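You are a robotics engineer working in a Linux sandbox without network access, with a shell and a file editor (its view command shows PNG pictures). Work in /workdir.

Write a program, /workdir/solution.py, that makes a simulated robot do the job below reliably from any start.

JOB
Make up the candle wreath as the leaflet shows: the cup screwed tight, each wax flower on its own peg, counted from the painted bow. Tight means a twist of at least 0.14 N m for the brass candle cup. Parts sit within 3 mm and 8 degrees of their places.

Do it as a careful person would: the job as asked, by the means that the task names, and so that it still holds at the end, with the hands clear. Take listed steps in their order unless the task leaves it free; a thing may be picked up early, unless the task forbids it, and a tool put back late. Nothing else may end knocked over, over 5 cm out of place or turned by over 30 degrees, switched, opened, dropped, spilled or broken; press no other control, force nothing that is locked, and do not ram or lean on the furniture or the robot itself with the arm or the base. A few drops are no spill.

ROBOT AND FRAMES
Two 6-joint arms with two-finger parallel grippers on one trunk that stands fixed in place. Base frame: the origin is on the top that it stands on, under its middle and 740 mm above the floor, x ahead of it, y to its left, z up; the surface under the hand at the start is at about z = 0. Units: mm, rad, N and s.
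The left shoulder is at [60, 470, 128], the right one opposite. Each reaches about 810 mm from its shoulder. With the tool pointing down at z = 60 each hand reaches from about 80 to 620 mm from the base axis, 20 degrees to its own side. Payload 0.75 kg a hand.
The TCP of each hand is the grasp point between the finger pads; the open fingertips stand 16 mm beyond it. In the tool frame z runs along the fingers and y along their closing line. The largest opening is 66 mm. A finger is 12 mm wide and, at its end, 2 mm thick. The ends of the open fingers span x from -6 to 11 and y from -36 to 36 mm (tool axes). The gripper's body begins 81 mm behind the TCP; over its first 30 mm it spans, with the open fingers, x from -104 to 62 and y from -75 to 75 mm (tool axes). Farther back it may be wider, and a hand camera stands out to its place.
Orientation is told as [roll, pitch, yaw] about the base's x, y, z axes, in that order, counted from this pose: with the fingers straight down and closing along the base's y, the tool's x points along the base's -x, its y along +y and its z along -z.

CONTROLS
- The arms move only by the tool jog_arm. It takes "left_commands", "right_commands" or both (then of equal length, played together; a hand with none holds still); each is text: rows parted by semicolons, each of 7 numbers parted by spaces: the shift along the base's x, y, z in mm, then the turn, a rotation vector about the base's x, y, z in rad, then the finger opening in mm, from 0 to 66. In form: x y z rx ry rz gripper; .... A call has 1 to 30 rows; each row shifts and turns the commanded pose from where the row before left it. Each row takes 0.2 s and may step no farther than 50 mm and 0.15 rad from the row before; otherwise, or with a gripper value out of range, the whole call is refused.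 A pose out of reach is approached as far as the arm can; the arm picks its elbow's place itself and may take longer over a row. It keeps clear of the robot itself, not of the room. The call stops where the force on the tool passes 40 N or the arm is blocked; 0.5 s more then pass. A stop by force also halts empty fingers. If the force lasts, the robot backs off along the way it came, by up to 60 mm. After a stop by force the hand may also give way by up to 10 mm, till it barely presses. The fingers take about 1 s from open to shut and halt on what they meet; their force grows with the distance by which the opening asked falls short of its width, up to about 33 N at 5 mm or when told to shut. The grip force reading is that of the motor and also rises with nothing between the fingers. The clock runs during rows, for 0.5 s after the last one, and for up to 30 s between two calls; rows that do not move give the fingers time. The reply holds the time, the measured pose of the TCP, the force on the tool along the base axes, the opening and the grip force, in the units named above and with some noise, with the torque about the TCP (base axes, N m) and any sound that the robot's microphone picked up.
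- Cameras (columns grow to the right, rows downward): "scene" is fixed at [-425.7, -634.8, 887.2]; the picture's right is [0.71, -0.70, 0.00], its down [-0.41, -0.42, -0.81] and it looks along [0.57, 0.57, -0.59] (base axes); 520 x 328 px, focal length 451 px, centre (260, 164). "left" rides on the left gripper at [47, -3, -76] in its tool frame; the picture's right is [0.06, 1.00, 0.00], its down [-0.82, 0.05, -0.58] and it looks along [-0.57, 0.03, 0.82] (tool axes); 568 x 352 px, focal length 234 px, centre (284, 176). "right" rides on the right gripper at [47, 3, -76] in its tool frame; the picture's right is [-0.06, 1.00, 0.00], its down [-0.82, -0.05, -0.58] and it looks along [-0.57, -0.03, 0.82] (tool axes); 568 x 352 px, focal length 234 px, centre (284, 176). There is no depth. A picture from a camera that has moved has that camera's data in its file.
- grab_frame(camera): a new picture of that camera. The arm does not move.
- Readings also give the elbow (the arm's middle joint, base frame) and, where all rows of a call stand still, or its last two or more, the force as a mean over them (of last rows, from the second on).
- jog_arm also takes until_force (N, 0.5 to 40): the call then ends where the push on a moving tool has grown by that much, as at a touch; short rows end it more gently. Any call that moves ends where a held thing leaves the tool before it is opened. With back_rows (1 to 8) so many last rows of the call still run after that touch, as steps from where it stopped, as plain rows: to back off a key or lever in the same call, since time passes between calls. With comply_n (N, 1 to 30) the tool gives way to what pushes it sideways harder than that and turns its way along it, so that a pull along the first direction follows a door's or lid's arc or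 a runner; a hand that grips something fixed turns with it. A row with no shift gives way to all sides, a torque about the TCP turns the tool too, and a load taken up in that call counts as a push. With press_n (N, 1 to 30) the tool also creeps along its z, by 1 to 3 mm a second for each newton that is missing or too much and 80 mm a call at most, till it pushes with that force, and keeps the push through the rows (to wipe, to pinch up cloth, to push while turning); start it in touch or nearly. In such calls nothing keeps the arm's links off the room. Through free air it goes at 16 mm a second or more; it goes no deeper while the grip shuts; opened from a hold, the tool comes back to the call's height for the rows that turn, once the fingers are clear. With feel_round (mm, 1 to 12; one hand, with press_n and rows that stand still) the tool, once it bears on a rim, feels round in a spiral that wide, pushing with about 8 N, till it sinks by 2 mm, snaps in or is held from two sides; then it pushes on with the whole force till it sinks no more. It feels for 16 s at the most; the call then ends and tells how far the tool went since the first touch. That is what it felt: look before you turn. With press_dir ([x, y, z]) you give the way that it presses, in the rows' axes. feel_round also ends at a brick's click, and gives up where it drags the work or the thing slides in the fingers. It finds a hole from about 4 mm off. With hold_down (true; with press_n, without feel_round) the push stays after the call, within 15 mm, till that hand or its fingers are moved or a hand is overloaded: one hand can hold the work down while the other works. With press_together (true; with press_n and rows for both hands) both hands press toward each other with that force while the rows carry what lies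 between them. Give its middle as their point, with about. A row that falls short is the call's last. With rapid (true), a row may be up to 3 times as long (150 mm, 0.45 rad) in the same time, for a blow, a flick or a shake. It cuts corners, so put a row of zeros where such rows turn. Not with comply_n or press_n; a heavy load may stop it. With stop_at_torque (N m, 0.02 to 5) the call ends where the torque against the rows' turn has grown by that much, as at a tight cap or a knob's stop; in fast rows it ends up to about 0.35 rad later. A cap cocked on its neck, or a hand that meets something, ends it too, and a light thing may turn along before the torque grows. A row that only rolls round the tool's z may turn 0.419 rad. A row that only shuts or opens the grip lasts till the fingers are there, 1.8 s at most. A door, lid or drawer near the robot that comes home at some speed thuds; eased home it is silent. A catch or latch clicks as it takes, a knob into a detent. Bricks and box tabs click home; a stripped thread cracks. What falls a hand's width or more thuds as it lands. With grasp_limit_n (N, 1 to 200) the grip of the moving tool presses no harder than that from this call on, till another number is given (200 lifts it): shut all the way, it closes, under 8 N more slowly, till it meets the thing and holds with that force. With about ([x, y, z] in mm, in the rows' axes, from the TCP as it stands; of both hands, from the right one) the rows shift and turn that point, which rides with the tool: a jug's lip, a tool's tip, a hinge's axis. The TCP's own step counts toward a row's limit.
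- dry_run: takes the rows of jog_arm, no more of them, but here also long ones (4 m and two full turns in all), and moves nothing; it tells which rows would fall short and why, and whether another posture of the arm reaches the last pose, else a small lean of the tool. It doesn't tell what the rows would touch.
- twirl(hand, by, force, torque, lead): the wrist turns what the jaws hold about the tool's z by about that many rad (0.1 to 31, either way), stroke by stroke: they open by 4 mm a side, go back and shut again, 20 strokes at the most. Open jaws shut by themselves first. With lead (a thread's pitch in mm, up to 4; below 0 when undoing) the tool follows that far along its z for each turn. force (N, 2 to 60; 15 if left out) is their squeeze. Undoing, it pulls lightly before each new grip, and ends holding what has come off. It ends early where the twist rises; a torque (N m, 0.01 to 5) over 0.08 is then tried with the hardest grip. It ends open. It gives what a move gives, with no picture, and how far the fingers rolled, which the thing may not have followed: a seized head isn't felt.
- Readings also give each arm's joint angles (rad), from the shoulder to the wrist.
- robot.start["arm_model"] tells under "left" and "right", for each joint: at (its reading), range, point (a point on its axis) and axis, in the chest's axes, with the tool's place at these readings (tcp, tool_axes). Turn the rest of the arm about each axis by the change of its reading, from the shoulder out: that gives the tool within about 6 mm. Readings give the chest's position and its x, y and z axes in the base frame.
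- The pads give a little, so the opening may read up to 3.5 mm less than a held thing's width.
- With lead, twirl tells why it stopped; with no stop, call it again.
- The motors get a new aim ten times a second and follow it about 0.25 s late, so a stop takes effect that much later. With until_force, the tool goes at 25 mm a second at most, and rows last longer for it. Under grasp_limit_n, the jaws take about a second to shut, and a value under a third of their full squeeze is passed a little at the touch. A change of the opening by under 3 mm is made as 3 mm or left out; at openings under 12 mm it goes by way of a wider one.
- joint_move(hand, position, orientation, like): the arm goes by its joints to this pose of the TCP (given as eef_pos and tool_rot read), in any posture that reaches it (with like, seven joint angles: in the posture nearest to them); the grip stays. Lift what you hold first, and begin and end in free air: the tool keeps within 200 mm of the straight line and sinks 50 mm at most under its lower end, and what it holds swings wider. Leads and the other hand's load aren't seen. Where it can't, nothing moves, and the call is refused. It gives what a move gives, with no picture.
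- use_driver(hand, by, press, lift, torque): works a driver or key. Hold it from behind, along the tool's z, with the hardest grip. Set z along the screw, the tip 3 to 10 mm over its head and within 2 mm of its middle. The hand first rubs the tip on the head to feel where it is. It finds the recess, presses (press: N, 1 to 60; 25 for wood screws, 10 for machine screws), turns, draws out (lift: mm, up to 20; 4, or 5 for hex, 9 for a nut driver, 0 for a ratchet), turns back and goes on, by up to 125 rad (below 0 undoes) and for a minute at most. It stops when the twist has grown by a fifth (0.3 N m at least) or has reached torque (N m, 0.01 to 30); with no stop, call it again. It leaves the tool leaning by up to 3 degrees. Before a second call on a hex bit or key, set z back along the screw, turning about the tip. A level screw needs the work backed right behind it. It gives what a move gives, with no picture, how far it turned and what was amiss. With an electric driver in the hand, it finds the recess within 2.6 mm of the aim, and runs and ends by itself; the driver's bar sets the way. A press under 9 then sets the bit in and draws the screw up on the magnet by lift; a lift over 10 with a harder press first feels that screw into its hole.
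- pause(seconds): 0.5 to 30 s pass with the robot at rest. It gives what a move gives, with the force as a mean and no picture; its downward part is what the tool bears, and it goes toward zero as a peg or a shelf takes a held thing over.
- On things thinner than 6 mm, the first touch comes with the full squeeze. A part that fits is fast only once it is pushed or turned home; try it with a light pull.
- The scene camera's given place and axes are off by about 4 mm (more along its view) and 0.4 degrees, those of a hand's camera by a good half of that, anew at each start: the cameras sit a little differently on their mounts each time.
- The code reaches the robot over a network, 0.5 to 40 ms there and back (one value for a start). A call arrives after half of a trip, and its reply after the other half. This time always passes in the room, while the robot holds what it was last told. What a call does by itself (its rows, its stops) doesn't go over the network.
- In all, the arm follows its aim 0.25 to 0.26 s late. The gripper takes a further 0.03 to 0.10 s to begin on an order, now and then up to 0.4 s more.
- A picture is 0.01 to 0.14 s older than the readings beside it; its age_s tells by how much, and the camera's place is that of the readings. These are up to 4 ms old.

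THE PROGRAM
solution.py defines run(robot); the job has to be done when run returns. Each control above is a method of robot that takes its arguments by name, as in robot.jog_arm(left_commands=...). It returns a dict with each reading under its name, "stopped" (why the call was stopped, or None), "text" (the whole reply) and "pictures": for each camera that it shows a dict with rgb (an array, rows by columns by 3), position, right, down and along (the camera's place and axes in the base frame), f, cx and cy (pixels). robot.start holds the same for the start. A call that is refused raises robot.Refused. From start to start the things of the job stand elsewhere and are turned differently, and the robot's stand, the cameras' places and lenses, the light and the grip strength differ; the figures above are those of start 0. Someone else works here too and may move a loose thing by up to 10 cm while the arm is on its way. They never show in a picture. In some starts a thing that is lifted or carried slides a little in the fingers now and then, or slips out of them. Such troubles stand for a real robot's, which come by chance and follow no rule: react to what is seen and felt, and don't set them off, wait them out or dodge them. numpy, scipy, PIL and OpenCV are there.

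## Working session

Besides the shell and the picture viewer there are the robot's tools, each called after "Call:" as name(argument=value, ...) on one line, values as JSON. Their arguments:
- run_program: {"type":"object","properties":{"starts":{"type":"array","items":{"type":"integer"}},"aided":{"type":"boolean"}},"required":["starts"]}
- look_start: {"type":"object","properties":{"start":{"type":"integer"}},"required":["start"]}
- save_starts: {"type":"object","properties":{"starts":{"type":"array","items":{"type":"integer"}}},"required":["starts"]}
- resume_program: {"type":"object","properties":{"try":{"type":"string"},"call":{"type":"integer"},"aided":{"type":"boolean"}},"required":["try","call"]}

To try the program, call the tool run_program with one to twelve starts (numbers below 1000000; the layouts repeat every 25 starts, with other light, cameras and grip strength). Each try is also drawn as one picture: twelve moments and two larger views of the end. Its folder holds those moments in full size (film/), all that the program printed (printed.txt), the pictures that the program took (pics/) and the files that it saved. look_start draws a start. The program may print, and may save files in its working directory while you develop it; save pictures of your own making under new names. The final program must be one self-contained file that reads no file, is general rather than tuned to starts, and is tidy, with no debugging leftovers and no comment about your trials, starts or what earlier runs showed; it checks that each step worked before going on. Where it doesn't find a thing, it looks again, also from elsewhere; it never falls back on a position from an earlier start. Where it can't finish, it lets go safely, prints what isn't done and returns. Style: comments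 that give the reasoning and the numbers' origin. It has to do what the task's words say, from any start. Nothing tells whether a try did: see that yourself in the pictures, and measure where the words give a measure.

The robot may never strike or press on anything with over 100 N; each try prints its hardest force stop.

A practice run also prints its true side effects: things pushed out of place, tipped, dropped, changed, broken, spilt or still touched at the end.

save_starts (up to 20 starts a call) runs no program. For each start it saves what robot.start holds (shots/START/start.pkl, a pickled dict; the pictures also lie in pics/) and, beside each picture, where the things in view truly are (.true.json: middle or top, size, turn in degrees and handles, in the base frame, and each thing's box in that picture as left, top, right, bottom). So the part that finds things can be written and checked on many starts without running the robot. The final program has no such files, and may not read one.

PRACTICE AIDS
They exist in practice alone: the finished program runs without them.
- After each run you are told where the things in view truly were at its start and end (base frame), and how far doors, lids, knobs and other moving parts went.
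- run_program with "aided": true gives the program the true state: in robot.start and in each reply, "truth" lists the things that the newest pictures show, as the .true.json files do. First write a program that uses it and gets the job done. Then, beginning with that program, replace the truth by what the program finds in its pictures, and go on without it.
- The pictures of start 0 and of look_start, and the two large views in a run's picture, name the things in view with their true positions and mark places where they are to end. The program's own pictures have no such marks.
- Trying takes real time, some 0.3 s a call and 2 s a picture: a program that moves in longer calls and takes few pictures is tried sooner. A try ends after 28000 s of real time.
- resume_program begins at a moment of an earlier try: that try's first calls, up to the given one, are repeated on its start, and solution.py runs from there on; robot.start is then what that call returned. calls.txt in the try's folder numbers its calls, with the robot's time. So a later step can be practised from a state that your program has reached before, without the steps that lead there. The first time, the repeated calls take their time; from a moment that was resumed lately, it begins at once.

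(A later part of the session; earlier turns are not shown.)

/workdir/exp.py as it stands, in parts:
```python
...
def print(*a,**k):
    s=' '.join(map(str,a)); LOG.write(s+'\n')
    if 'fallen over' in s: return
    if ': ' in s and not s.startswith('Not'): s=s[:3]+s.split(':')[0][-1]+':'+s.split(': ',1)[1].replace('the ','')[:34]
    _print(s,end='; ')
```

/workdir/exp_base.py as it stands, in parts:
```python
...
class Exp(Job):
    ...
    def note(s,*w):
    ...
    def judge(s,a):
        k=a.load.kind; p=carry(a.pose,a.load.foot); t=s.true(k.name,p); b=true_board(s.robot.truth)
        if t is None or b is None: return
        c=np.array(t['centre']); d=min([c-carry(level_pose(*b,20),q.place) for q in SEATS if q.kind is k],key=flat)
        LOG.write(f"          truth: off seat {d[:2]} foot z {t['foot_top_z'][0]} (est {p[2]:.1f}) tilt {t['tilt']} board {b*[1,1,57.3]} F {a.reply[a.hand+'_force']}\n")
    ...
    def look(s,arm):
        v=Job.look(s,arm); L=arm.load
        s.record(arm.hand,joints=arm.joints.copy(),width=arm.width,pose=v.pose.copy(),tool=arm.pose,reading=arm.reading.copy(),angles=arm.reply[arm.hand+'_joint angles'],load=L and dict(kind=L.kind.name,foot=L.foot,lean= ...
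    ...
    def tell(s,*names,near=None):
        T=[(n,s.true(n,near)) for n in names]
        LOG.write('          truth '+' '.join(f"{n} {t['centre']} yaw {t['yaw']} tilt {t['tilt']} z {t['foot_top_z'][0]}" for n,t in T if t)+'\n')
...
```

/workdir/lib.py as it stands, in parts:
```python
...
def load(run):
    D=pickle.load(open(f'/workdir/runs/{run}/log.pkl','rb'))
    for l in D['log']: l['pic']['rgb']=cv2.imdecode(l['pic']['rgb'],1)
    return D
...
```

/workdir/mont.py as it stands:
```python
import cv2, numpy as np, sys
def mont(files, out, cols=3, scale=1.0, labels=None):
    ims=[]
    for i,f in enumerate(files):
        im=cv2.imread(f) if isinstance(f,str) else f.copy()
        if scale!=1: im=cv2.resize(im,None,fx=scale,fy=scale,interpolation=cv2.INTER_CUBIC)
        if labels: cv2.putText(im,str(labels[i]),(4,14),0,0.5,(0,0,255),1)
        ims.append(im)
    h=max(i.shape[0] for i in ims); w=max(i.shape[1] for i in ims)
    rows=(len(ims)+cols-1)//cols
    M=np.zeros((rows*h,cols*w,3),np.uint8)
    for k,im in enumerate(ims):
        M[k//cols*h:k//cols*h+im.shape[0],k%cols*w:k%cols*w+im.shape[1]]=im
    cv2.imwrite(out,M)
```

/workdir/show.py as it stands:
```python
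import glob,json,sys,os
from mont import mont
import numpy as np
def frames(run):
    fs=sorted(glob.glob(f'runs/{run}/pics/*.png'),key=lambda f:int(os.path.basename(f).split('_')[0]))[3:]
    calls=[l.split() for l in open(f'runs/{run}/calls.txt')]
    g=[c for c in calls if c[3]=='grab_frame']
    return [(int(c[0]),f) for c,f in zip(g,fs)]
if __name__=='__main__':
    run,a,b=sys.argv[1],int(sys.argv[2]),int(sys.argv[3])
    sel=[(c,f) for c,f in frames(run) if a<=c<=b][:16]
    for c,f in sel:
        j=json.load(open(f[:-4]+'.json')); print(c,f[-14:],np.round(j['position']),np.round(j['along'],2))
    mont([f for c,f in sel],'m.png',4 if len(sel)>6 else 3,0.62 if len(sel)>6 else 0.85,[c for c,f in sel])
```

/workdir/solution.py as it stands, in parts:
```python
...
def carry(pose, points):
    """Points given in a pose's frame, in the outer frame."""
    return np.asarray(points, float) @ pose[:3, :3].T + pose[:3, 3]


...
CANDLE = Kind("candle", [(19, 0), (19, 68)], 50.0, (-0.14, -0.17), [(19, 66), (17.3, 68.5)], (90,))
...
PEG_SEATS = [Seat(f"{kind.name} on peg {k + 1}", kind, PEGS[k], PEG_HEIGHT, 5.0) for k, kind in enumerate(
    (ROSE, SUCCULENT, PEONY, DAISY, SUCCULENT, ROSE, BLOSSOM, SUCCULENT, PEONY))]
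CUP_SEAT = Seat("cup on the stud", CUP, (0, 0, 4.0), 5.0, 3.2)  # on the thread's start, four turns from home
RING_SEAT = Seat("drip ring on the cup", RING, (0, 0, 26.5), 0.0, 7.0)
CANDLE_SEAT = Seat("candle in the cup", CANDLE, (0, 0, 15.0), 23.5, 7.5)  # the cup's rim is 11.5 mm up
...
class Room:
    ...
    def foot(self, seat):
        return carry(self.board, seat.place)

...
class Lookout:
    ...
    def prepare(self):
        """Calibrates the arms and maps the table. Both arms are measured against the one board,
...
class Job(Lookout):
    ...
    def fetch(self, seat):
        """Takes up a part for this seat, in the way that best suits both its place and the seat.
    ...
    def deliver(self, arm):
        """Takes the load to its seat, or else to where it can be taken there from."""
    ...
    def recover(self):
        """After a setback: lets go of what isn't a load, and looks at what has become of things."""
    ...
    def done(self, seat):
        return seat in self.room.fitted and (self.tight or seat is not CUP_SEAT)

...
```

```bash
cd /workdir; cat src/d_find.py | sed -n 1,335p
```

```text
# ------------------------------------------------------------------ finding things
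# A fit by colour agrees by 1 at best and by about 0 where the thing isn't, so its limits lie near 0.5.
# A fit of rims has a strength of about 1.3 on the cup, 1.6 on the ring, and 0.6 to 1.2 on the pale candle.

def best_fit(model, guess, span, step):
    """Searches (x, y, yaw) within `span` of `guess` for the place where a model fits best. The model
    lists (view, points, evidence); evidence is an image that is positive where such a point may lie.
    The search starts at `step` (mm, rad) and halves it three times. Returns place and score."""
    step, span = np.array([step[0], step[0], step[1]]), np.array(span, float)
    best = (np.array(guess, float), -np.inf)
    for _ in range(4):
        x, y, yaws = (c + s * np.arange(-round(h / s), round(h / s) + 1) for c, h, s in zip(best[0], span, step))
        shifts = np.array([(a, b, 0) for a in x for b in y])
        for yaw in yaws:
            for some in np.array_split(shifts, len(shifts) // 2000 + 1):
                score = sum(view.sample(evidence, some[:, None] + points @ about(2, yaw).T).mean(1)
                            for view, points, evidence in model)
                if score.max() > best[1]:
                    best = (np.r_[some[score.argmax(), :2], yaw], float(score.max()))
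        span, step = step * (span > 0), step / 2
    return best


def leaflet_point(across, up):
    """A point of the leaflet's face, `up` mm along its slant."""
    return up * np.sin(LEAFLET_SLANT), across, up * np.cos(LEAFLET_SLANT)


def leaflet_shape(view, room):
    """The leaflet's pixels. It pictures all the parts, so nothing is looked for there."""
    if room.leaflet is None:
        return np.zeros(view.free.shape, bool)
    corners = [corner for y in (-LEAFLET_HALF, LEAFLET_HALF) for corner in (
        (0, y, 0), leaflet_point(y, LEAFLET_TOP / np.cos(LEAFLET_SLANT)), (LEAFLET_DEPTH, y, 0))]
    return view.shape(carry(room.leaflet, corners), 2)


def find_leaflet(views):
    """Its white lower margin and ends, with bare table before and beside them. A view that
    misses its ends can't place it lengthwise, so all views are fitted together."""
    margin = np.array([leaflet_point(y, up) for y in np.linspace(-205, 205, 24) for up in (4, 12)])
    ends = np.array([leaflet_point(y, up) for y in (-205, -195, 195, 205) for up in np.linspace(4, 60, 4)])
    before = np.array([(x, y, 0) for y in np.linspace(-230, 230, 24) for x in (-4, -14)])
    beside = np.array([(x, y, 0) for y in (-226, -216, 216, 226) for x in (-4, 2, 8)])
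    model = []
    for view in views:
        free = view.free * ~view.grey(-0.5)  # the robot is dark grey
        paper, table = (np.float32((2.0 * mask - 1) * free) for mask in (view.white(), view.wood()))
        model += [(view, margin, paper), (view, ends, paper), (view, before, table), (view, beside, table)]
    # It stands beyond the parts, anywhere between the arms, and faces the robot.
    return level_pose(*best_fit(model, (500, 100, 0), (160, 320, 0.2), (8.0, 0.05))[0])


def find_board(view, room, guess, span):
    """The painted garland on plain wood, with the dark bow, the bare pegs and the parts fitted so far.
    Returns (x, y, yaw), how well it agrees, and how much of it is in view."""
    free = np.float32(view.free * ~leaflet_shape(view, room))
    wood, green, white = view.wood(), view.green(), view.white()
    garland = np.concatenate([circle(r, 0, 48) @ about(2, r) for r in (71, 77.5, 84)])  # staggered
    bare = np.concatenate([circle(r, 0, 20) for r in (50, 102)])
    marks = [(BOW, 0.4, view.bow())]  # (points, weight, evidence); the whole garland weighs 1
    for seat in PEG_SEATS + [CUP_SEAT]:
        if seat in room.fitted:
            garland = garland[np.linalg.norm(garland - seat.place, axis=1) > 24]
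            face = circle(seat.kind.radius - 3, seat.kind.face, 12) + seat.place
            marks.append((face, 0.15, view.coloured(seat.kind)))
        elif seat is not CUP_SEAT:
            marks.append((circle(2.5, 0, 6) + PEG_MIDDLE + seat.place, 0.05, white))
    if len(garland):
        marks.append((garland, len(garland) / 144, 1.4 * green - 0.4 * wood))
    model = [(view, points + UP * BOARD_TOP, np.float32(weight * image * free)) for points, weight, image in marks]
    model.append((view, bare + UP * BOARD_TOP, -free * green))
    place, score = best_fit(model, guess, span, (8.0, 0.1))
    if span[2] >= np.pi:  # the pegs fit nearly as well one pitch on, so the yaw is searched again in small steps
        place, score = best_fit(model, place, (4, 4, np.pi), (2.0, 0.025))
    seen = [view.sample(free, carry(level_pose(*place, BOARD_TOP), points)).mean() for points, _, _ in marks]
    weights = [weight for _, weight, _ in marks]
    return place, score / max(np.dot(weights, seen), 0.2), np.average(seen, weights=weights)


def find_pegs(view, feet, gate):
    """Which of the pegs at these feet show as white blobs within `gate` mm. Returns numbers and pixels."""
    count, labels, stats, middles = cv2.connectedComponentsWithStats(np.uint8(view.white()), connectivity=4)
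    cut = np.r_[0, labels[view.free == 0], labels[[0, -1]].ravel(), labels[:, [0, -1]].ravel()]
    whole = np.setdiff1d(np.arange(count), cut)
    numbers, pixels = [], []
    for k, (at, scale) in enumerate(zip(view.project(feet + PEG_MIDDLE), view.scale(feet + PEG_MIDDLE))):
        size = stats[whole, cv2.CC_STAT_AREA] / scale**2  # a peg shows 50 to 110 mm^2
        miss = np.where(between(size, 35, 170), np.linalg.norm(middles[whole] - at, axis=1) / scale, np.inf)
        if miss.min(initial=np.inf) < gate:
            numbers.append(k)
            pixels.append(middles[whole[miss.argmin()]])
    return np.array(numbers, int), np.array(pixels).reshape(-1, 2)


def match_part(view, kind, foot, span=6.0):
    """Slides a part's outline over the mask of its colour. Returns its foot there,
    how well it agrees, and how much of it is in view."""
    inside = view.shape(kind.outline + foot)
    around = view.shape(kind.outline * [1.35, 1.35, 1] + foot, 1) & ~inside
    if kind in (RING, CANDLE):  # only their tops are reliably pale
        inside = view.shape(circle(kind.radius, kind.height) + foot)
    if kind is RING:
        hole = view.shape(circle(RING_BORE, kind.height) + foot)
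        inside, around = inside & ~hole, around | hole & view.shape(circle(RING_BORE) + foot)
    if inside.sum() < 12 or around.sum() < 12:
        return foot, 0.0, 0.0
    evidence, model = (2 * np.float32(view.coloured(kind)) - 1) * view.free, []
    for mask, image in ((inside, evidence), (around, -evidence)):
        pixels = np.argwhere(mask)[::mask.sum() // 700 + 1, ::-1]  # 700 of them are plenty
        model.append((view, view.on_plane(pixels, foot[2] + kind.face) - foot * [1, 1, 0], image))
    place, _ = best_fit(model, (*foot[:2], 0), (span, span, 0), (span / 2, 1))
    agreed = [view.sample(image, points + place).mean() for _, points, image in model]
    seen = [view.share(points + place) for _, points, _ in model]
    framed = np.all(np.abs(view.project(kind.outline + foot) - view.middle) < view.middle + 2, axis=1).mean()
    return np.r_[place[:2], foot[2]], np.mean(agreed / np.maximum(seen, 0.1)), min(seen[0], seen[1] + 0.1) * framed


def rim_points(view, kind, foot):
    """The points of a part's rims that the camera can see, from the part's foot."""
    eye, points = view.pose[:3, 3] - foot, []
    bore = min(radius for radius, _ in kind.rims)
    for radius, z in kind.rims:
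        rim = circle(radius, z, 72)
        mouth = rim + (eye - rim) * (kind.height - 3 - z) / (eye[2] - z)  # where its rays leave a bore
        points.append(rim[(z > kind.height - 4) | (np.hypot(mouth[:, 0], mouth[:, 1]) < bore)])
    points = np.concatenate(points)
    return points[view.sample(cv2.erode(view.free, np.ones((5, 5)), borderValue=0), points + foot) > 0.99]


def fit_rims(view, kind, foot, span):
    """Slides a part's rims over the picture's edges. Returns its foot there and their mean strength."""
    for reach in (span, 0.5):
        points = rim_points(view, kind, foot)
        if len(points) < 40:  # a good half of one rim
            return foot, 0.0
        x, y = (view.project(foot + points + np.cross(UP, points) / 100) - view.project(foot + points)).T
        normals = np.round(np.arctan2(x, -y) / (np.pi / 4)) % 4
        model = [(view, points[normals == k] + UP * foot[2], view.edges[k] * view.free * np.mean(normals == k))
                 for k in range(4) if np.any(normals == k)]
        place, strength = best_fit(model, (*foot[:2], 0), (reach, reach, 0), (0.5, 1))
        foot = np.r_[place[:2], foot[2]]
    return foot, strength


def on_wood(view, foot, radius):
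    """Floor, wall and marble are pale too, but they haven't wood or garland round them."""
    ground = circle(radius) + foot
    return view.sample((view.wood() | view.green()) * view.free, ground).mean() > 0.5 * view.share(ground)


def shows_rims(view, kind, foot):
    """Colour alone doesn't tell a turned part; the candle's top may even shine like the cup."""
    least = 0.65 if kind is CANDLE else 1.1
    return on_wood(view, foot, kind.radius + 14) and fit_rims(view, kind, foot, 6.0)[1] > least


def find_patches(view, kind, height):
    """The plainly seen patches of a kind's colour, as points at this height, and their sizes in parts."""
    _, _, stats, middles = cv2.connectedComponentsWithStats(np.uint8(view.coloured(kind)) * view.free)
    for area, middle in zip(stats[1:, cv2.CC_STAT_AREA], view.on_plane(middles[1:], height)):
        if view.plain(middle):
            yield middle, area / (np.pi * (kind.radius * view.scale(middle)) ** 2)


def find_parts(view, kind, z):
    """The feet of the parts of this kind that clearly stand at height z. A flower is found however it lies."""
    least, feet = 0.8 if kind in (RING, CANDLE) else 0.6, []  # many things are pale
    for middle, size in find_patches(view, kind, z + kind.face):
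        if 0.2 < size < 4:
            foot = match_part(view, kind, np.r_[middle[:2], z], 16.0)[0]
            foot, agreement, share = match_part(view, kind, foot)
            if share > 0.6 and agreement > least and (not kind.rims or shows_rims(view, kind, foot)):
                feet.append(foot)
    return feet


def find_fallen(view, kind, z):
    """Where a part may lie that doesn't show its upright shape: any patch of its colour and size on wood."""
    if kind is SUCCULENT and z > 0:  # the board's garland is as green
        return []
    return [np.r_[middle[:2], z] for middle, size in find_patches(view, kind, z + kind.radius)
            if 0.6 < size < 3.2 and on_wood(view, middle, 50)]  # a lying candle is the largest, at 2.3


def measure_part(view, kind, foot):
    """The foot of a part that is known to a few mm, from a close view, and how well it agrees."""
    if kind.rims:
        return fit_rims(view, kind, foot, 7.0)
    return match_part(view, kind, match_part(view, kind, foot, 8.0)[0], 2.0)[:2]


def measure_in_depth(above, beside, kind, foot):
    """The same, with its height, for a part that was measured from above and is now between the fingers.
    The size of its rims tells that; for a flower it is where the two sights cross."""
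    first, second = (ray / ray[2] for ray in (foot + UP * kind.face - view.pose[:3, 3] for view in (above, beside)))
    if not kind.rims:
        seeming, agreement = measure_part(beside, kind, foot)
        apart = second - first
        return foot + first * np.clip((foot - seeming) @ apart / (apart @ apart), -6, 6), agreement
    for depths, span in ((np.arange(-8, 9, 2), 5.0), (np.arange(-1.5, 1.6, 0.5), 1.0)):
        fits = [fit_rims(beside, kind, foot + second * depth, span) for depth in depths]
        foot, strength = max(fits, key=lambda fit: fit[1])
    return foot, strength


def find_blob(view, kind, point):
    """The largest patch of a kind's colour round a point: its mask and the ray through its middle.
    None if it is small, or cut by a finger."""
    mask = cv2.morphologyEx(np.uint8(view.coloured(kind)) * view.free, cv2.MORPH_CLOSE, np.ones((5, 5)))
    _, labels, _, middles = cv2.connectedComponentsWithStats(mask)
    areas = np.bincount(np.r_[0, labels[view.shape(circle(25) + point) & (labels > 0)]])
    blob = labels == areas.argmax()
    if not 1 < blob.sum() / (kind.radius * view.scale(point)) ** 2 < 12 or cv2.dilate(1 - view.free, None)[blob].any():
        return None
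    ray = view.on_plane(middles[areas.argmax()], 0) - view.pose[:3, 3]
    return blob, ray / np.linalg.norm(ray)


def wick_mark(view, pose):
    """How clearly the candle's thin dark wick shows where this pose puts it."""
    return view.streaks[view.shape(carry(pose, circle(4, CANDLE.height + WICK / 2)), 2)].max(initial=0)


def end_mark(view, kind, pose, blob):
    """How well what tells a part's ends apart is where this pose puts it. A flower has a smooth base
    with a dark bore; of its petals, less than a third looks as smooth."""
    if kind.rims:
        return wick_mark(view, pose) if kind is CANDLE else 0.0
    base = view.shape(carry(pose, np.r_[kind.outline[:24], kind.outline[:24] + UP * FLOWER_BASE]))
    below = carry(inverse(pose), view.pose[:3, 3])[2] < 0
    if not below:  # from above, the petals hide some of it
        base &= ~view.shape(carry(pose, kind.outline[24:]))
    bore = below * view.sample(view.spots, pose[None, :3, 3])[0]  # about 0.5; a rose's heart is as dark, but rough
    return (view.smooth[base & blob] * (3 + 8 * bore) - 1).sum() / blob.sum()


def find_attitude(views, kind, foot):
    """How a part lies that may have fallen at this place, from views all round it.
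    Returns its pose (z along its axis, from its foot) and the overlap of outline and patch."""
    standing = [(view, found) for view in views for found in find_parts(view, kind, foot[2]) if flat(found - foot) < 25]
    if kind.rims and len(standing) > len(views) / 3:
        wick = np.mean([wick_mark(view, frame(np.eye(3), found)) for view, found in standing])
        if kind is CANDLE and wick < 0.08:  # the wick gives 0.1 to 0.7, the candle's plain foot 0.02
            return frame(about(0, np.pi), foot + UP * kind.height), 1.0
        return frame(np.eye(3), foot), 1.0
    sights = [(view, *found) for view in views if (found := find_blob(view, kind, foot + UP * 15))]
    if len(sights) < 2:
        return None, 0.0
    across = [np.eye(3) - np.outer(ray, ray) for _, _, ray in sights]  # its middle is where the rays cross
    middle = np.linalg.solve(sum(across), sum(each @ view.pose[:3, 3] for each, (view, _, _) in zip(across, sights)))
    fits = []
    for tilt in kind.rests:
        for toward in np.linspace(0, 2 * np.pi, round(36 * np.sin(tilt)) + 1):
            axes = about(2, toward) @ about(1, tilt)
            pose = frame(axes, middle - axes[:, 2] * kind.height / 2)
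            shapes = [(view.shape(carry(pose, kind.outline)), blob) for view, blob, _ in sights]
            overlap = np.mean([(shape & blob).sum() / (shape | blob).sum() for shape, blob in shapes])
            mark = np.mean([end_mark(view, kind, pose, blob) for view, blob, _ in sights])
            fits.append((overlap + mark, pose, overlap))
    _, pose, overlap = max(fits, key=lambda fit: fit[0])
    return shifted(pose, UP * (foot[2] - carry(pose, kind.outline)[:, 2].min())), overlap


def find_seat(view, board, seat):
    """The seat's place, measured on what takes the part: peg, stud, cup or ring. None if that doesn't show."""
    place = carry(board, seat.place)
    if seat in PEG_SEATS:
        _, pixels = find_pegs(view, place[None], 12)  # a quarter of the way to the next peg
        return view.on_plane(pixels[0], place[2] + PEG_MIDDLE[2]) - PEG_MIDDLE if len(pixels) else None
    kind, height = {CUP_SEAT: (STUD, 0), RING_SEAT: (CUP, 0), CANDLE_SEAT: (RING, RING_SEAT.place[2])}[seat]
    foot, strength = fit_rims(view, kind, board[:3, 3] + UP * height, 9.0)
    return np.r_[foot[:2], place[2]] if strength > 0.5 else None


class Calibration:
    """Kalman filter for what makes the readings untrue, together with the board's place, against which
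    they are measured. The state holds, for each arm, six joint zeros and six errors of the camera's
    mount, and then the board's x, y and yaw."""

    # Spreads before the first look: the zeros add up to the stated 2 to 6 degrees at the hand,
    # and a hand camera's mount is off by a good half of 4 mm and 0.4 degrees.
    ARM = np.r_[np.radians([1.2, 0.6, 0.6, 2.5, 1.7, 2.5]), [2.0, 2.0, 2.7], np.radians([0.25] * 3)]
    BOARD = np.array([40.0, 40.0, 0.3])
    JITTER = np.array([0.25] * 3 + [0.002] * 3)  # what the model leaves unexplained in one picture's pose
    NOISE = 0.3  # of a blob's middle, in pixels

    def __init__(self):
        self.begin(np.zeros(3))

    def begin(self, place):
        self.state = np.r_[np.zeros(24), place]
        self.spread = np.diag(np.r_[self.ARM, self.ARM, self.BOARD] ** 2)

    @property
    def place(self):
        return self.state[24:]

    def linearised(self, arm, view, numbers, state):
        """Where these pegs would show under a state, how that changes with the state, and its noise."""
        def predict(x):  # the state, followed by the picture's jitter
            view.pose = nudged(arm.camera(view.joints, x), x[27:])
            return view.project(carry(level_pose(*x[24:27], BOARD_TOP), PEGS[numbers] + PEG_MIDDLE)).ravel()

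        x = np.r_[state, np.zeros(6)]
        here = predict(x)
        slope = np.array([(predict(x + step) - here) / 1e-4 for step in np.eye(33) * 1e-4]).T
        view.pose = arm.camera(view.joints, self.state)
        noise = (slope[:, 27:] * self.JITTER**2) @ slope[:, 27:].T + self.NOISE**2 * np.eye(len(here))
        return here, slope[:, :27], noise

    def information(self, arm, view, numbers):
        """What a picture of these pegs would add to the inverse of the spread."""
        _, slope, noise = self.linearised(arm, view, numbers, self.state)
        return slope.T @ np.linalg.solve(noise, slope)

    def learn(self, arm, view, numbers, pixels):
        """Takes in the pegs of one picture, less the odd ones. False if fewer than five agree with what is known."""
        while len(numbers) >= 5:
            state = self.state
            for _ in range(4):
                here, slope, noise = self.linearised(arm, view, numbers, state)
                news = pixels.ravel() - here + slope @ (state - self.state)
                weight = np.linalg.inv(slope @ self.spread @ slope.T + noise)
                gain = self.spread @ slope.T @ weight
                state = self.state + gain @ news
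            odd = (np.abs(weight @ news) / np.sqrt(np.diag(weight))).reshape(-1, 2).max(1)  # in spreads
            if odd.max() < 3.5 and news @ weight @ news < 80:  # chance gives about 2 for each peg
                self.state, self.spread = state, self.spread - gain @ slope @ self.spread
                view.pose = arm.camera(view.joints, self.state)
                return True
            numbers, pixels = (np.delete(a, odd.argmax(), axis=0) for a in (numbers, pixels))
        return False
```

```bash
cd /workdir; python3 show.py 054_start738 637 790; sed -n 664,760p runs/054_start738/calls.txt | awk '{printf "%s:%.0f ", $1,$2}'
```

```text
637 s/689_left.png [382. -14. 300.] [-0.1   0.17 -0.98]
641 /694_right.png [ 253. -309.  190.] [ 0.4   0.24 -0.89]
643 /696_right.png [ 261. -305.  189.] [ 0.4   0.24 -0.88]
664 /717_right.png [ 239. -325.  131.] [ 0.42  0.25 -0.87]
666 /719_right.png [ 239. -325.  131.] [ 0.41  0.25 -0.87]
669 /722_right.png [368.  30. 219.] [-0.11 -0.41 -0.9 ]
724 /779_right.png [373.  28. 212.] [-0.12 -0.44 -0.89]
729 s/784_left.png [294. 118. 293.] [ 0.13 -0.22 -0.97]
731 s/786_left.png [210. -23. 255.] [ 0.48  0.24 -0.84]
733 s/788_left.png [381. -14. 293.] [-0.11  0.18 -0.98]
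738 /793_right.png [108.  26. 210.] [-0.41  0.3  -0.86]
758 /814_right.png [260. -66. 396.] [-0.34 -0.02 -0.94]
761 /817_right.png [ 280. -210.  409.] [ 0.17 -0.2  -0.96]
763 /819_right.png [253. -85. 386.] [-0.29  0.21 -0.93]
767 s/823_left.png [271. 464. 396.] [ 0.17 -0.25 -0.95]
769 s/825_left.png [247. 364. 402.] [ 0.23  0.1  -0.97]
664:976 665:978 666:978 667:984 668:985 669:985 670:986 671:988 672:989 673:990 674:990 675:992 676:994 677:996 678:997 679:998 680:1000 681:1002 682:1002 683:1004 684:1006 685:1008 686:1008 687:1010 688:1012 689:1013 690:1015 691:1016 692:1018 693:1019 694:1021 695:1022 696:1023 697:1025 698:1027 699:1028 700:1029 701:1031 702:1032 703:1034 704:1036 705:1036 706:1038 707:1040 708:1041 709:1042 710:1044 711:1045 712:1047 713:1049 714:1050 715:1051 716:1053 717:1054 718:1056 719:1057 720:1058 721:1060 722:1062 723:1064 724:1064 725:1070 726:1074 727:1074 728:1078 729:1078 730:1082 731:1082 732:1086 733:1086 734:1093 735:1093 736:1100 737:1106 738:1106 739:1108 740:1109 741:1110 742:1112 743:1113 744:1114 745:1116 746:1117 747:1117 748:1118 749:1119 750:1120 751:1120 752:1121 753:1122 754:1122 755:1124 756:1125 757:1129 758:1129 759:1136 760:1137 
```

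View /workdir/m.png

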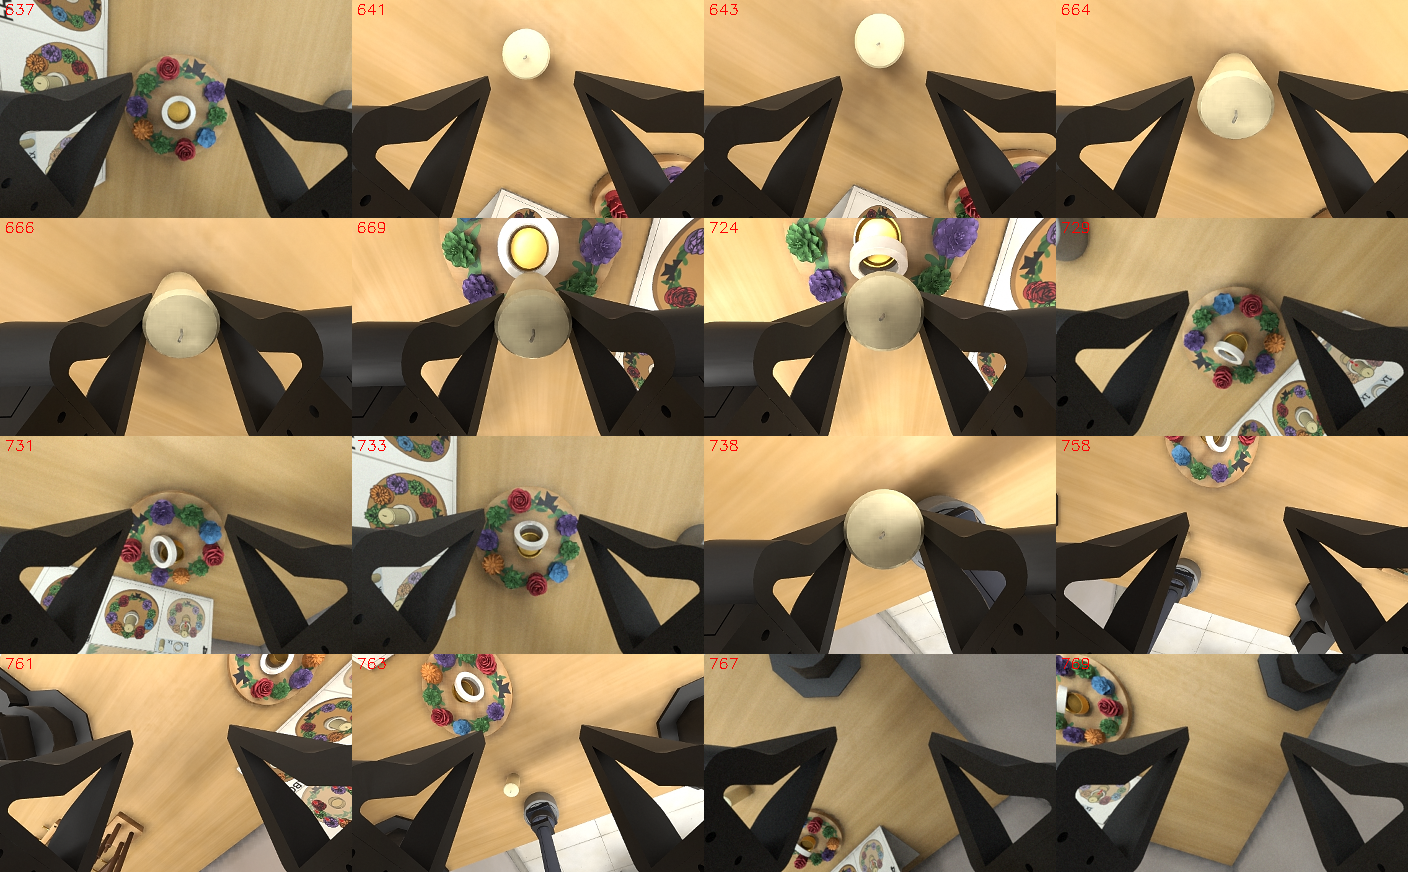

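```bash
cd /workdir; python3 - <<'E'
from show import *
import cv2
fr=dict(frames('054_start738'))
ims=[]
for c in (622,637,669,724):
    im=cv2.imread(fr[c])
    if c in (637,): im=im[110:250,200:380]; s=3.1
    else: im=im[0:220,150:430]; s=2
    ims.append(cv2.resize(im,None,fx=s,fy=s,interpolation=cv2.INTER_CUBIC))
mont(ims,'m.png',2,1,[622,637,669,724])
E
cat exp_base.py; cat mk.sh; sed -n 622,637p runs/054_start738/calls.txt | awk '{printf "%s:%.1f ", $1,$2}'
```

```text
import pickle, traceback, sys
np.set_printoptions(precision=2,suppress=True,linewidth=190,threshold=100000)
class Spy:
    def __init__(s,robot): s.r=robot; s.start=robot.start; s.Refused=robot.Refused; s.truth=robot.start.get('truth'); s.n=0; s.t=0; s.known={}; s.pic=None
    def __getattr__(s,name):
        def call(**kw):
            r=getattr(s.r,name)(**kw); s.n+=1; s.t=r.get('t',s.t)
            if name=='grab_frame': s.truth=r.get('truth'); s.pic=r['pictures'][kw['camera']]
            else:
                odd=[l for l in r['text'].split('\n') if not l.startswith(('t:','left_','right_','chest','left joints','right joints','every row'))]
                if odd or r['stopped']: LOG.write(f"   # {s.n} {name} {r.get('t')} {r['stopped']} {odd}\n")
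            return r
        return call
def true_leaflet(T):
    t=[t for t in T if 'leaflet' in t['name']]
    if not t: return None
    t=t[0]; P=level_pose(*t['centre'][:2],np.radians(t['yaw']+90)); return shifted(P,-96*P[:3,0])
def true_board(T):
    t=[t for t in T if 'board' in t['name']]
    return np.r_[t[0]['centre'][:2],np.radians(t[0]['yaw']-90)] if t else None
def true_kind(t):
    for k in KINDS[::-1]:
        if t['name'].endswith(k.name): return k
def fmt(w):
    return f'{w:.2f}' if isinstance(w,(float,np.floating)) else str(w)
class Exp(Job):
    def __init__(s,robot):
        Job.__init__(s,Spy(robot)); s.log=[]; s.tag=''
    def note(s,*w):
        LOG.write(f'{s.robot.n:4d} {s.robot.t:6.1f} v{len(s.log)-1} '+' '.join(map(fmt,w))+'\n'); LOG.flush()
        if s.log: s.log[-1]['tag']+=' '+str(w[0])
        if w[0] in ('stroke','regrip','tighten') and AIDED:
            a=[a for a in s.arms if not a.parked][0]
            if w[0]!='regrip': s.robot.grab_frame(camera=a.hand)
            s.tell('cup','board')
        if w[0] in ('hover','slide','held','firm') and AIDED and any(a.load for a in s.arms):
            a=[a for a in s.arms if a.load][0]
            if w[0] in('hover','firm'): s.robot.grab_frame(camera=a.hand)
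            s.judge(a)
    def judge(s,a):
        k=a.load.kind; p=carry(a.pose,a.load.foot); t=s.true(k.name,p); b=true_board(s.robot.truth)
        if t is None or b is None: return
        c=np.array(t['centre']); d=min([c-carry(level_pose(*b,20),q.place) for q in SEATS if q.kind is k],key=flat)
        LOG.write(f"          truth: off seat {d[:2]} foot z {t['foot_top_z'][0]} (est {p[2]:.1f}) tilt {t['tilt']} board {b*[1,1,57.3]} F {a.reply[a.hand+'_force']}\n")
    def record(s,hand,**kw):
        p=dict(s.robot.pic); p['rgb']=cv2.imencode('.png',np.asarray(p['rgb']))[1]
        s.log.append(dict(tag=s.tag,hand=hand,pic=p,truth=s.robot.truth,state=s.calibration.state.copy(),t=s.robot.t,n=s.robot.n,board=s.room.board,leaflet=s.room.leaflet,
            fitted=[SEATS.index(q) for q in s.room.fitted],loose=[(q.kind.name,q.foot,q.credit) for q in s.room.loose],**kw))
    def look(s,arm):
        v=Job.look(s,arm); L=arm.load
        s.record(arm.hand,joints=arm.joints.copy(),width=arm.width,pose=v.pose.copy(),tool=arm.pose,reading=arm.reading.copy(),angles=arm.reply[arm.hand+'_joint angles'],load=L and dict(kind=L.kind.name,foot=L.foot,lean=L.lean,outline=L.outline)); return v
    def glance(s):
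        try: return Job.glance(s)
        finally: s.record('scene')
    def true(s,n,near=None):
        T=[t for t in s.robot.truth or [] if t['name'].endswith(n)]
        if near is not None: T.sort(key=lambda t:flat(np.array(t['centre'][:2])-near[:2]))
        return T[0] if T else None
    def show(s,a,*msg):
        s.note(*msg,'p',a.pose[:3,3],'q6',a.joints[5],'F',a.reply[a.hand+'_force'],'M',a.reply[a.hand+'_wrist_torque'],'w',a.width,a.reply[a.hand+'_grasp_force'])
    def tell(s,*names,near=None):
        T=[(n,s.true(n,near)) for n in names]
        LOG.write('          truth '+' '.join(f"{n} {t['centre']} yaw {t['yaw']} tilt {t['tilt']} z {t['foot_top_z'][0]}" for n,t in T if t)+'\n')
def run(robot):
    global LOG,AIDED
    LOG=open('log.txt','w'); AIDED='truth' in robot.start
    x=Exp(robot)
    try: experiment(x)
    except Exception: traceback.print_exc(file=sys.stdout)
    LOG.close()
    pickle.dump(dict(start=robot.start,log=x.log,extra=getattr(x,'extra',None),state=x.calibration.state,spread=x.calibration.spread),open('log.pkl','wb'))
TRACE=False
_jog=Arm.jog
def traced(a,rows,**o):
    q0=a.joints.copy(); pt=a.load.foot if a.load else np.zeros(3); p0=carry(a.pose,pt)
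    try: _jog(a,rows,**o)
    finally: LOG.write(f"      j{len(rows):2d} {o.get('press_n','-')} asked {np.round(np.sum(rows,0)[:3],1)} got {np.round(carry(a.pose,pt)-p0,1)} z {carry(a.pose,pt)[2]:.1f} dq {np.round((a.joints-q0)*1e3).astype(int)} F {np.round(a.reply[a.hand+'_force']).astype(int)} w {a.width}\n")
Arm.jog=traced
def verdict(x):
    a=x.looker(x.room.board[:3,3]); x.review(); T=x.robot.truth; b=true_board(T); out=[]
    for seat in SEATS:
        f=carry(level_pose(*b,20),seat.place); t=x.true(seat.kind.name,f)
        if t is None: out.append((99,99,99,seat.name)); continue
        z={CUP_SEAT:20,RING_SEAT:46,CANDLE_SEAT:34.5}.get(seat,20)
        out.append((flat(np.array(t['centre'])-f),abs(t['foot_top_z'][0]-z),t['tilt'],seat.name))
    m=np.max([o[:3] for o in out],0); s=f"VERDICT off {m[0]:.1f} z {m[1]:.1f} tilt {m[2]:.0f} "+str([o[3] for o in out if o[0]>2.5 or o[1]>1.5 or o[2]>4][:3])
    print(s); LOG.write(s+'\n')
cat src/*.py exp_base.py exp.py > solution.py
622:923.8 623:925.2 624:926.5 625:927.8 626:929.1 627:930.5 628:931.9 629:933.2 630:934.5 631:935.6 632:936.4 633:937.1 634:938.8 635:939.7 636:942.5 637:942.5 
```

View /workdir/m.png

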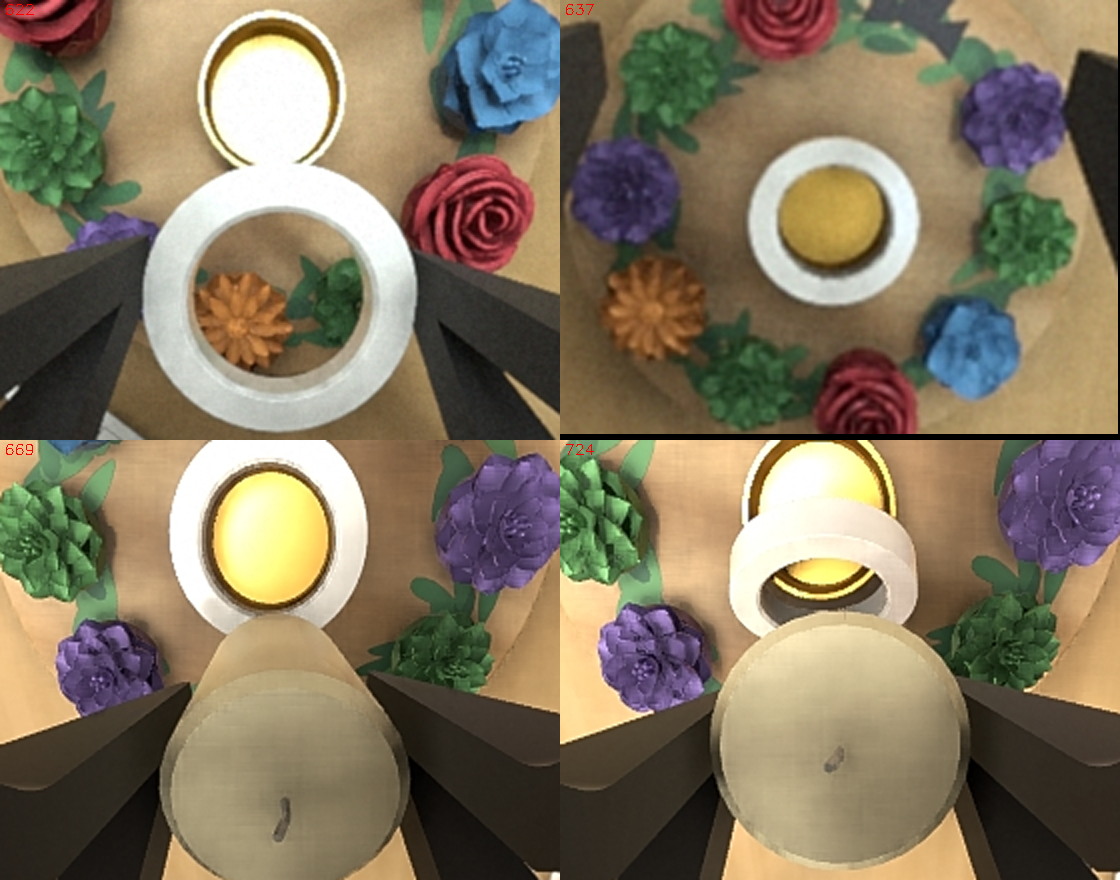

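```bash
cd /workdir; cat > exp_cand.py <<'E'

_sd=Job.set_down
def set_down(s,arm,foot,yaw,rise,entry):
    k=arm.load.kind
    if k is CANDLE:
        s.note('set_down',arm.hand,foot,'yaw',yaw,'lean',arm.load.lean,'rise',rise,'q',arm.joints,'footinhand',arm.load.foot)
        s.look(arm); s.judge(arm); s.tell('ring','cup','candle')
    h=_sd(s,arm,foot,yaw,rise,entry)
    if k is CANDLE:
        s.note('height',h,'est foot',carry(arm.pose,arm.load.foot))
        s.look(arm); s.judge(arm); s.tell('ring','cup','candle')
    return h
Exp.set_down=set_down
def experiment(x):
    x.prepare()
    for seat in (CUP_SEAT,RING_SEAT,CANDLE_SEAT):
        for _ in range(3):
            try:
                if seat is CANDLE_SEAT:
                    posts=x.room.posts
                    fl=np.array([(*x.room.foot(q)[:2],q.kind.radius,20+q.kind.height) for q in PEG_SEATS])
                    x.room.posts=lambda without=None: np.r_[posts(without),fl]
                x.note('fetch',seat.name)
                arm=next((a for a in x.arms if a.load),None)
                if not arm: x.fetch(seat)
                arm=next(a for a in x.arms if a.load)
                x.deliver(arm)
                if x.done(seat): break
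            except Setback as e:
                print(seat.name,e); x.note('setback',e)
                if seat is CANDLE_SEAT: return
                x.recover()
    print('done')
E
cat src/*.py exp_base.py exp_cand.py > solution.py
```

```text
(no output)
```

Call:
run_program(starts=[738,13], aided=true)

```text
start 738: the program ran to its end; ended at 451 s after 265 calls; force stops 0; side effects: none; picture: runs/055_start738/film.png
truly, at the start (base frame, mm): wreath board middle [357.0, 23.0, 15.0], turned -9.0 degrees; wreath rose middle [273.0, 348.0, 20.0], turned -110.0 degrees; wreath succulent middle [146.0, -12.0, 15.0], turned 40.0 degrees; wreath peony middle [472.0, -335.0, 16.0], turned -78.0 degrees; wreath daisy middle [186.0, 133.0, 10.0], turned 157.0 degrees; wreath succulent middle [305.0, 269.0, 15.0], turned -104.0 degrees; wreath rose middle [376.0, -264.0, 20.0], turned -94.0 degrees; wreath blossom middle [439.0, 258.0, 12.0], turned -150.0 degrees; wreath peony middle [373.0, 364.0, 16.0], turned 111.0 degrees; pillar candle middle [274.0, -310.0, 39.0], turned -25.0 degrees; china drip ring middle [136.0, 263.0, 6.0], turned -51.0 degrees; candle wreath leaflet middle [601.0, 2.0, 133.0], turned -89.0 degrees; tall upright middle [415.0, -587.0, 107.0], turned -90.0 degrees; short upright middle [365.0, -587.0, 65.0], turned -90.0 degrees
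truly, at the end (base frame, mm): wreath board middle [359.0, 24.0, 15.0], turned -32.0 degrees; wreath rose middle [273.0, 348.0, 20.0], turned -110.0 degrees; wreath succulent middle [146.0, -12.0, 15.0], turned 40.0 degrees; wreath peony middle [472.0, -335.0, 16.0], turned -78.0 degrees; wreath daisy middle [186.0, 133.0, 10.0], turned 157.0 degrees; wreath succulent middle [305.0, 269.0, 15.0], turned -104.0 degrees; wreath rose middle [376.0, -264.0, 20.0], turned -94.0 degrees; wreath blossom middle [439.0, 258.0, 12.0], turned -150.0 degrees; wreath succulent middle [158.0, -185.0, 15.0], turned -2.0 degrees; wreath peony middle [373.0, 364.0, 16.0], turned 111.0 degrees; pillar candle middle [359.0, 24.0, 73.0], turned -152.0 degrees; china drip ring middle [359.0, 24.0, 52.0], turned 59.0 degrees; brass candle cup middle [359.0, 24.0, 33.0], turned -143.0 degrees; candle wreath leaflet middle [601.0, 2.0, 133.0], turned -89.0 degrees
done

start 13: the program ran to its end; ended at 428 s after 254 calls; force stops 0; side effects: none; picture: runs/055_start13/film.png
truly, at the start (base frame, mm): wreath board middle [357.0, 23.0, 15.0], turned -9.0 degrees; wreath rose middle [273.0, 348.0, 20.0], turned -110.0 degrees; wreath succulent middle [146.0, -12.0, 15.0], turned 40.0 degrees; wreath peony middle [472.0, -335.0, 16.0], turned -78.0 degrees; wreath daisy middle [186.0, 133.0, 10.0], turned 157.0 degrees; wreath succulent middle [305.0, 269.0, 15.0], turned -104.0 degrees; wreath rose middle [376.0, -264.0, 20.0], turned -94.0 degrees; wreath blossom middle [439.0, 258.0, 12.0], turned -150.0 degrees; wreath succulent middle [158.0, -185.0, 15.0], turned -2.0 degrees; wreath peony middle [373.0, 364.0, 16.0], turned 111.0 degrees; pillar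 candle middle [274.0, -310.0, 39.0], turned -25.0 degrees; china drip ring middle [136.0, 263.0, 6.0], turned -51.0 degrees; brass candle cup middle [217.0, -150.0, 13.0], turned 94.0 degrees; candle wreath leaflet middle [601.0, 2.0, 133.0], turned -89.0 degrees; tall upright middle [415.0, -587.0, 107.0], turned -90.0 degrees
truly, at the end (base frame, mm): wreath board middle [358.0, 26.0, 15.0], turned -21.0 degrees; wreath rose middle [273.0, 348.0, 20.0], turned -110.0 degrees; wreath succulent middle [146.0, -12.0, 15.0], turned 40.0 degrees; wreath peony middle [472.0, -335.0, 16.0], turned -78.0 degrees; wreath daisy middle [186.0, 133.0, 10.0], turned 157.0 degrees; wreath succulent middle [305.0, 269.0, 15.0], turned -104.0 degrees; wreath rose middle [376.0, -264.0, 20.0], turned -94.0 degrees; wreath blossom middle [439.0, 258.0, 12.0], turned -150.0 degrees; wreath succulent middle [158.0, -185.0, 15.0], turned -2.0 degrees; wreath peony middle [373.0, 364.0, 16.0], turned 111.0 degrees; pillar candle middle [358.0, 26.0, 73.0], turned 147.0 degrees; china drip ring middle [358.0, 25.0, 52.0], turned 59.0 degrees; brass candle cup middle [358.0, 26.0, 33.0], turned -125.0 degrees; candle wreath leaflet middle [601.0, 2.0, 133.0], turned -89.0 degrees
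done
```

View /workdir/runs/054_start738/film.png

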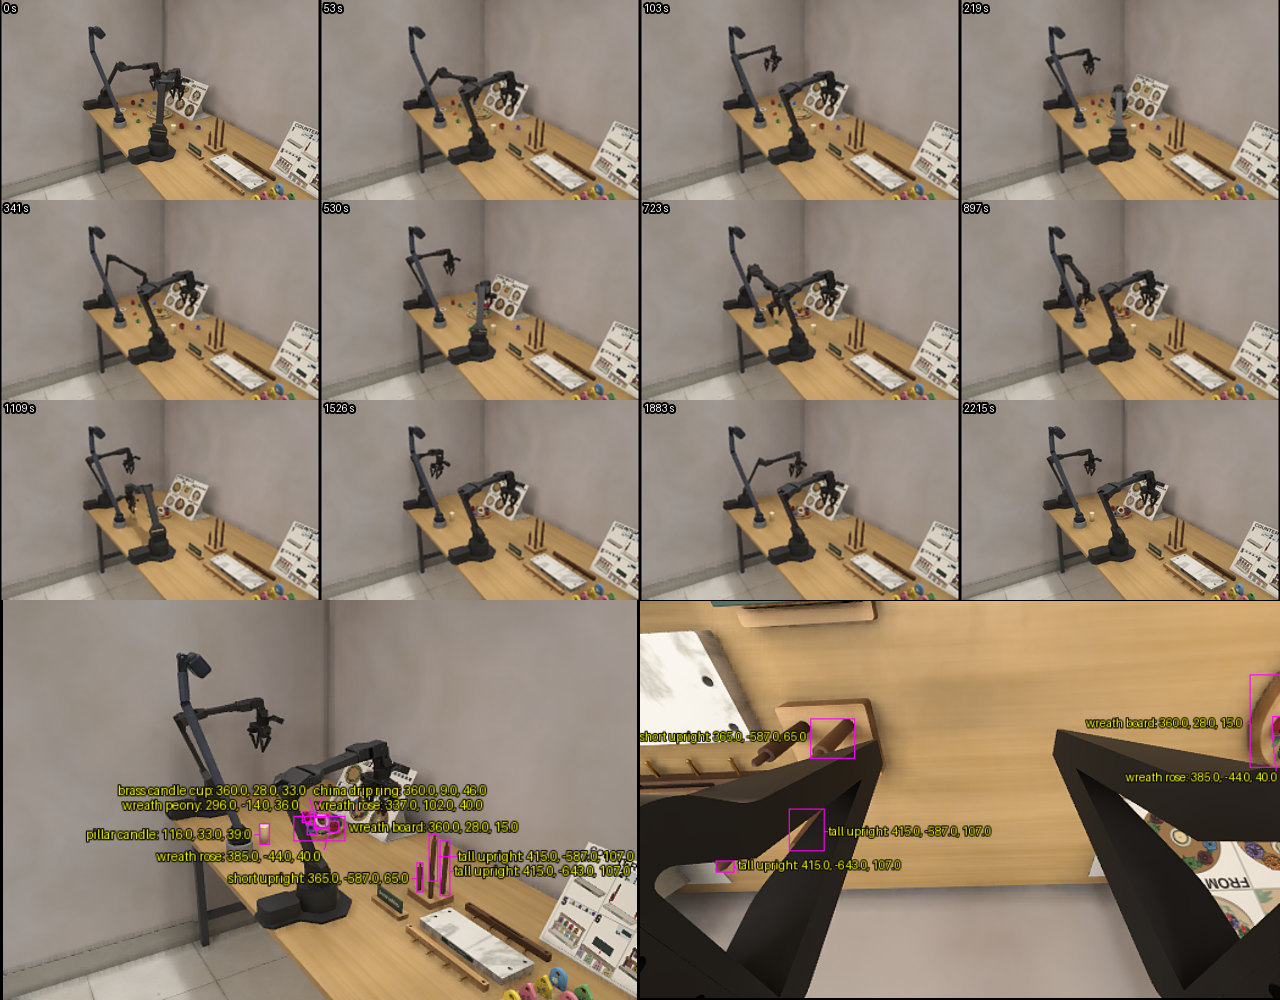

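```bash
cd /workdir; grep -n -A200 'fetch candle' runs/055_start738/log.txt | grep -v '^[0-9]*-      j' | cut -c1-220; grep -n -A200 'fetch candle' runs/055_start13/log.txt | grep -v '^[0-9]*-      j' | cut -c1-220; awk '/set_down/{p=1} p' runs/055_start738/log.txt | grep '^      j' | cut -c1-150 | head -40
```

```text
174: 220  391.8 v35 fetch candle in the cup
199- 251  434.3 v40 set_down right [359.49  18.22  35.  ] yaw -1.58 lean -0.14 rise 62.00 q [ 0.95  0.81 -0.81  0.13  1.43  2.59] footinhand [-6.46  0.55 49.17]
200-          truth: off seat [  0. -34.] foot z 87.0 (est 88.4) tilt 1 board [ 359.     24.   -122.01] F [-9.1, -11.1, -2.8]
201-          truth ring [359.0, 23.0, 52.0] yaw 59.0 tilt 0 z 46.0 cup [359.0, 24.0, 33.0] yaw -143.0 tilt 0 z 20.0 candle [359.0, -10.0, 127.0] yaw -152.0 tilt 1 z 87.0
211- 261  445.5 v41 height -0.28 est foot [359.55  20.01  34.72]
212-          truth: off seat [0. 1.] foot z 34.0 (est 34.7) tilt 1 board [ 359.     24.   -122.01] F [6.9, 9.9, 5.2]
213-          truth ring [359.0, 24.0, 52.0] yaw 59.0 tilt 0 z 46.0 cup [359.0, 24.0, 33.0] yaw -143.0 tilt 0 z 20.0 candle [359.0, 25.0, 73.0] yaw -152.0 tilt 1 z 34.0
168: 211  371.6 v34 fetch candle in the cup
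194- 243  415.6 v39 set_down right [357.86  20.21  35.  ] yaw 3.63 lean -0.14 rise 62.00 q [ 1.09  0.83 -0.84 -0.03  1.45 -2.47] footinhand [-7.57  0.52 48.69]
195-          truth: off seat [-31. -14.] foot z 88.0 (est 88.8) tilt 1 board [ 358.     26.   -111.01] F [-7.4, -12.3, -5.1]
196-          truth ring [358.0, 25.0, 52.0] yaw 59.0 tilt 0 z 46.0 cup [358.0, 26.0, 33.0] yaw -125.0 tilt 0 z 20.0 candle [327.0, 12.0, 128.0] yaw 146.0 tilt 1 z 88.0
203- 250  424.8 v40 height -0.34 est foot [357.14  21.01  34.66]
204-          truth: off seat [0. 1.] foot z 34.0 (est 34.7) tilt 1 board [ 358.     26.   -111.01] F [4.2, 8.3, 3.2]
205-          truth ring [358.0, 25.0, 52.0] yaw 59.0 tilt 0 z 46.0 cup [358.0, 26.0, 33.0] yaw -125.0 tilt 0 z 20.0 candle [358.0, 27.0, 74.0] yaw 147.0 tilt 1 z 34.0
      j 3 - asked [-1.8 34.7  4.7] got [-0.6 34.2  2.3] z 90.8 dq [  37  148 -274   -5  114   60] F [ -8 -15  -5] w 36.8
      j 4 3 asked [ 0.8 -0.1 -0. ] got [  1.9   0.9 -15. ] z 75.7 dq [  1  10  32  -6 -37  -1] F [ 7 10  3] w 36.8
      j 4 3 asked [-0.4 -0.7 -0.1] got [ -1.2  -1.9 -16.1] z 59.6 dq [  0   3  48  -1 -36  -4] F [10 14  2] w 36.8
      j 1 3 asked [0.4 0.6 0.1] got [-0.1 -0.1 -0.1] z 59.5 dq [ 0 -1  2  0 -1  0] F [ 2  2 -2] w 36.8
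      j 1 3 asked [0.4 0.6 0.1] got [0.8 1.1 0.2] z 59.7 dq [ 0  2 -4  1 -2  0] F [2 4 0] w 36.8
      j 1 3 asked [-0.1 -0.1 -0. ] got [ 0.5  0.5 -2. ] z 57.7 dq [  0  -3  12   0 -14  -1] F [ 7 12  1] w 36.8
      j 6 3 asked [0. 0. 0.] got [ -0.7   0.4 -16.7] z 41.0 dq [  0   2  51   3 -52  -8] F [10 13  1] w 36.8
      j 6 3 asked [0. 0. 0.] got [-0.   0.4 -6.2] z 34.7 dq [  1 -10  39  -1 -39  -4] F [ 8 10  6] w 36.8
      j 6 3 asked [0. 0. 0.] got [ 0.2  0.3 -0. ] z 34.7 dq [ 0 -1  2  0 -3  0] F [ 7 10  5] w 36.8
      j 1 - asked [0. 0. 0.] got [ 0.1  0.  -0.4] z 83.9 dq [ 0  0  1  0 -1  2] F [5 8 2] w 48.8
      j18 - asked [-117.2  -40.4   94.3] got [-112.7  -37.7   93. ] z 176.9 dq [  182  -294   198   -71   217 -1754] F [ 5 14  3] w 65.6
```

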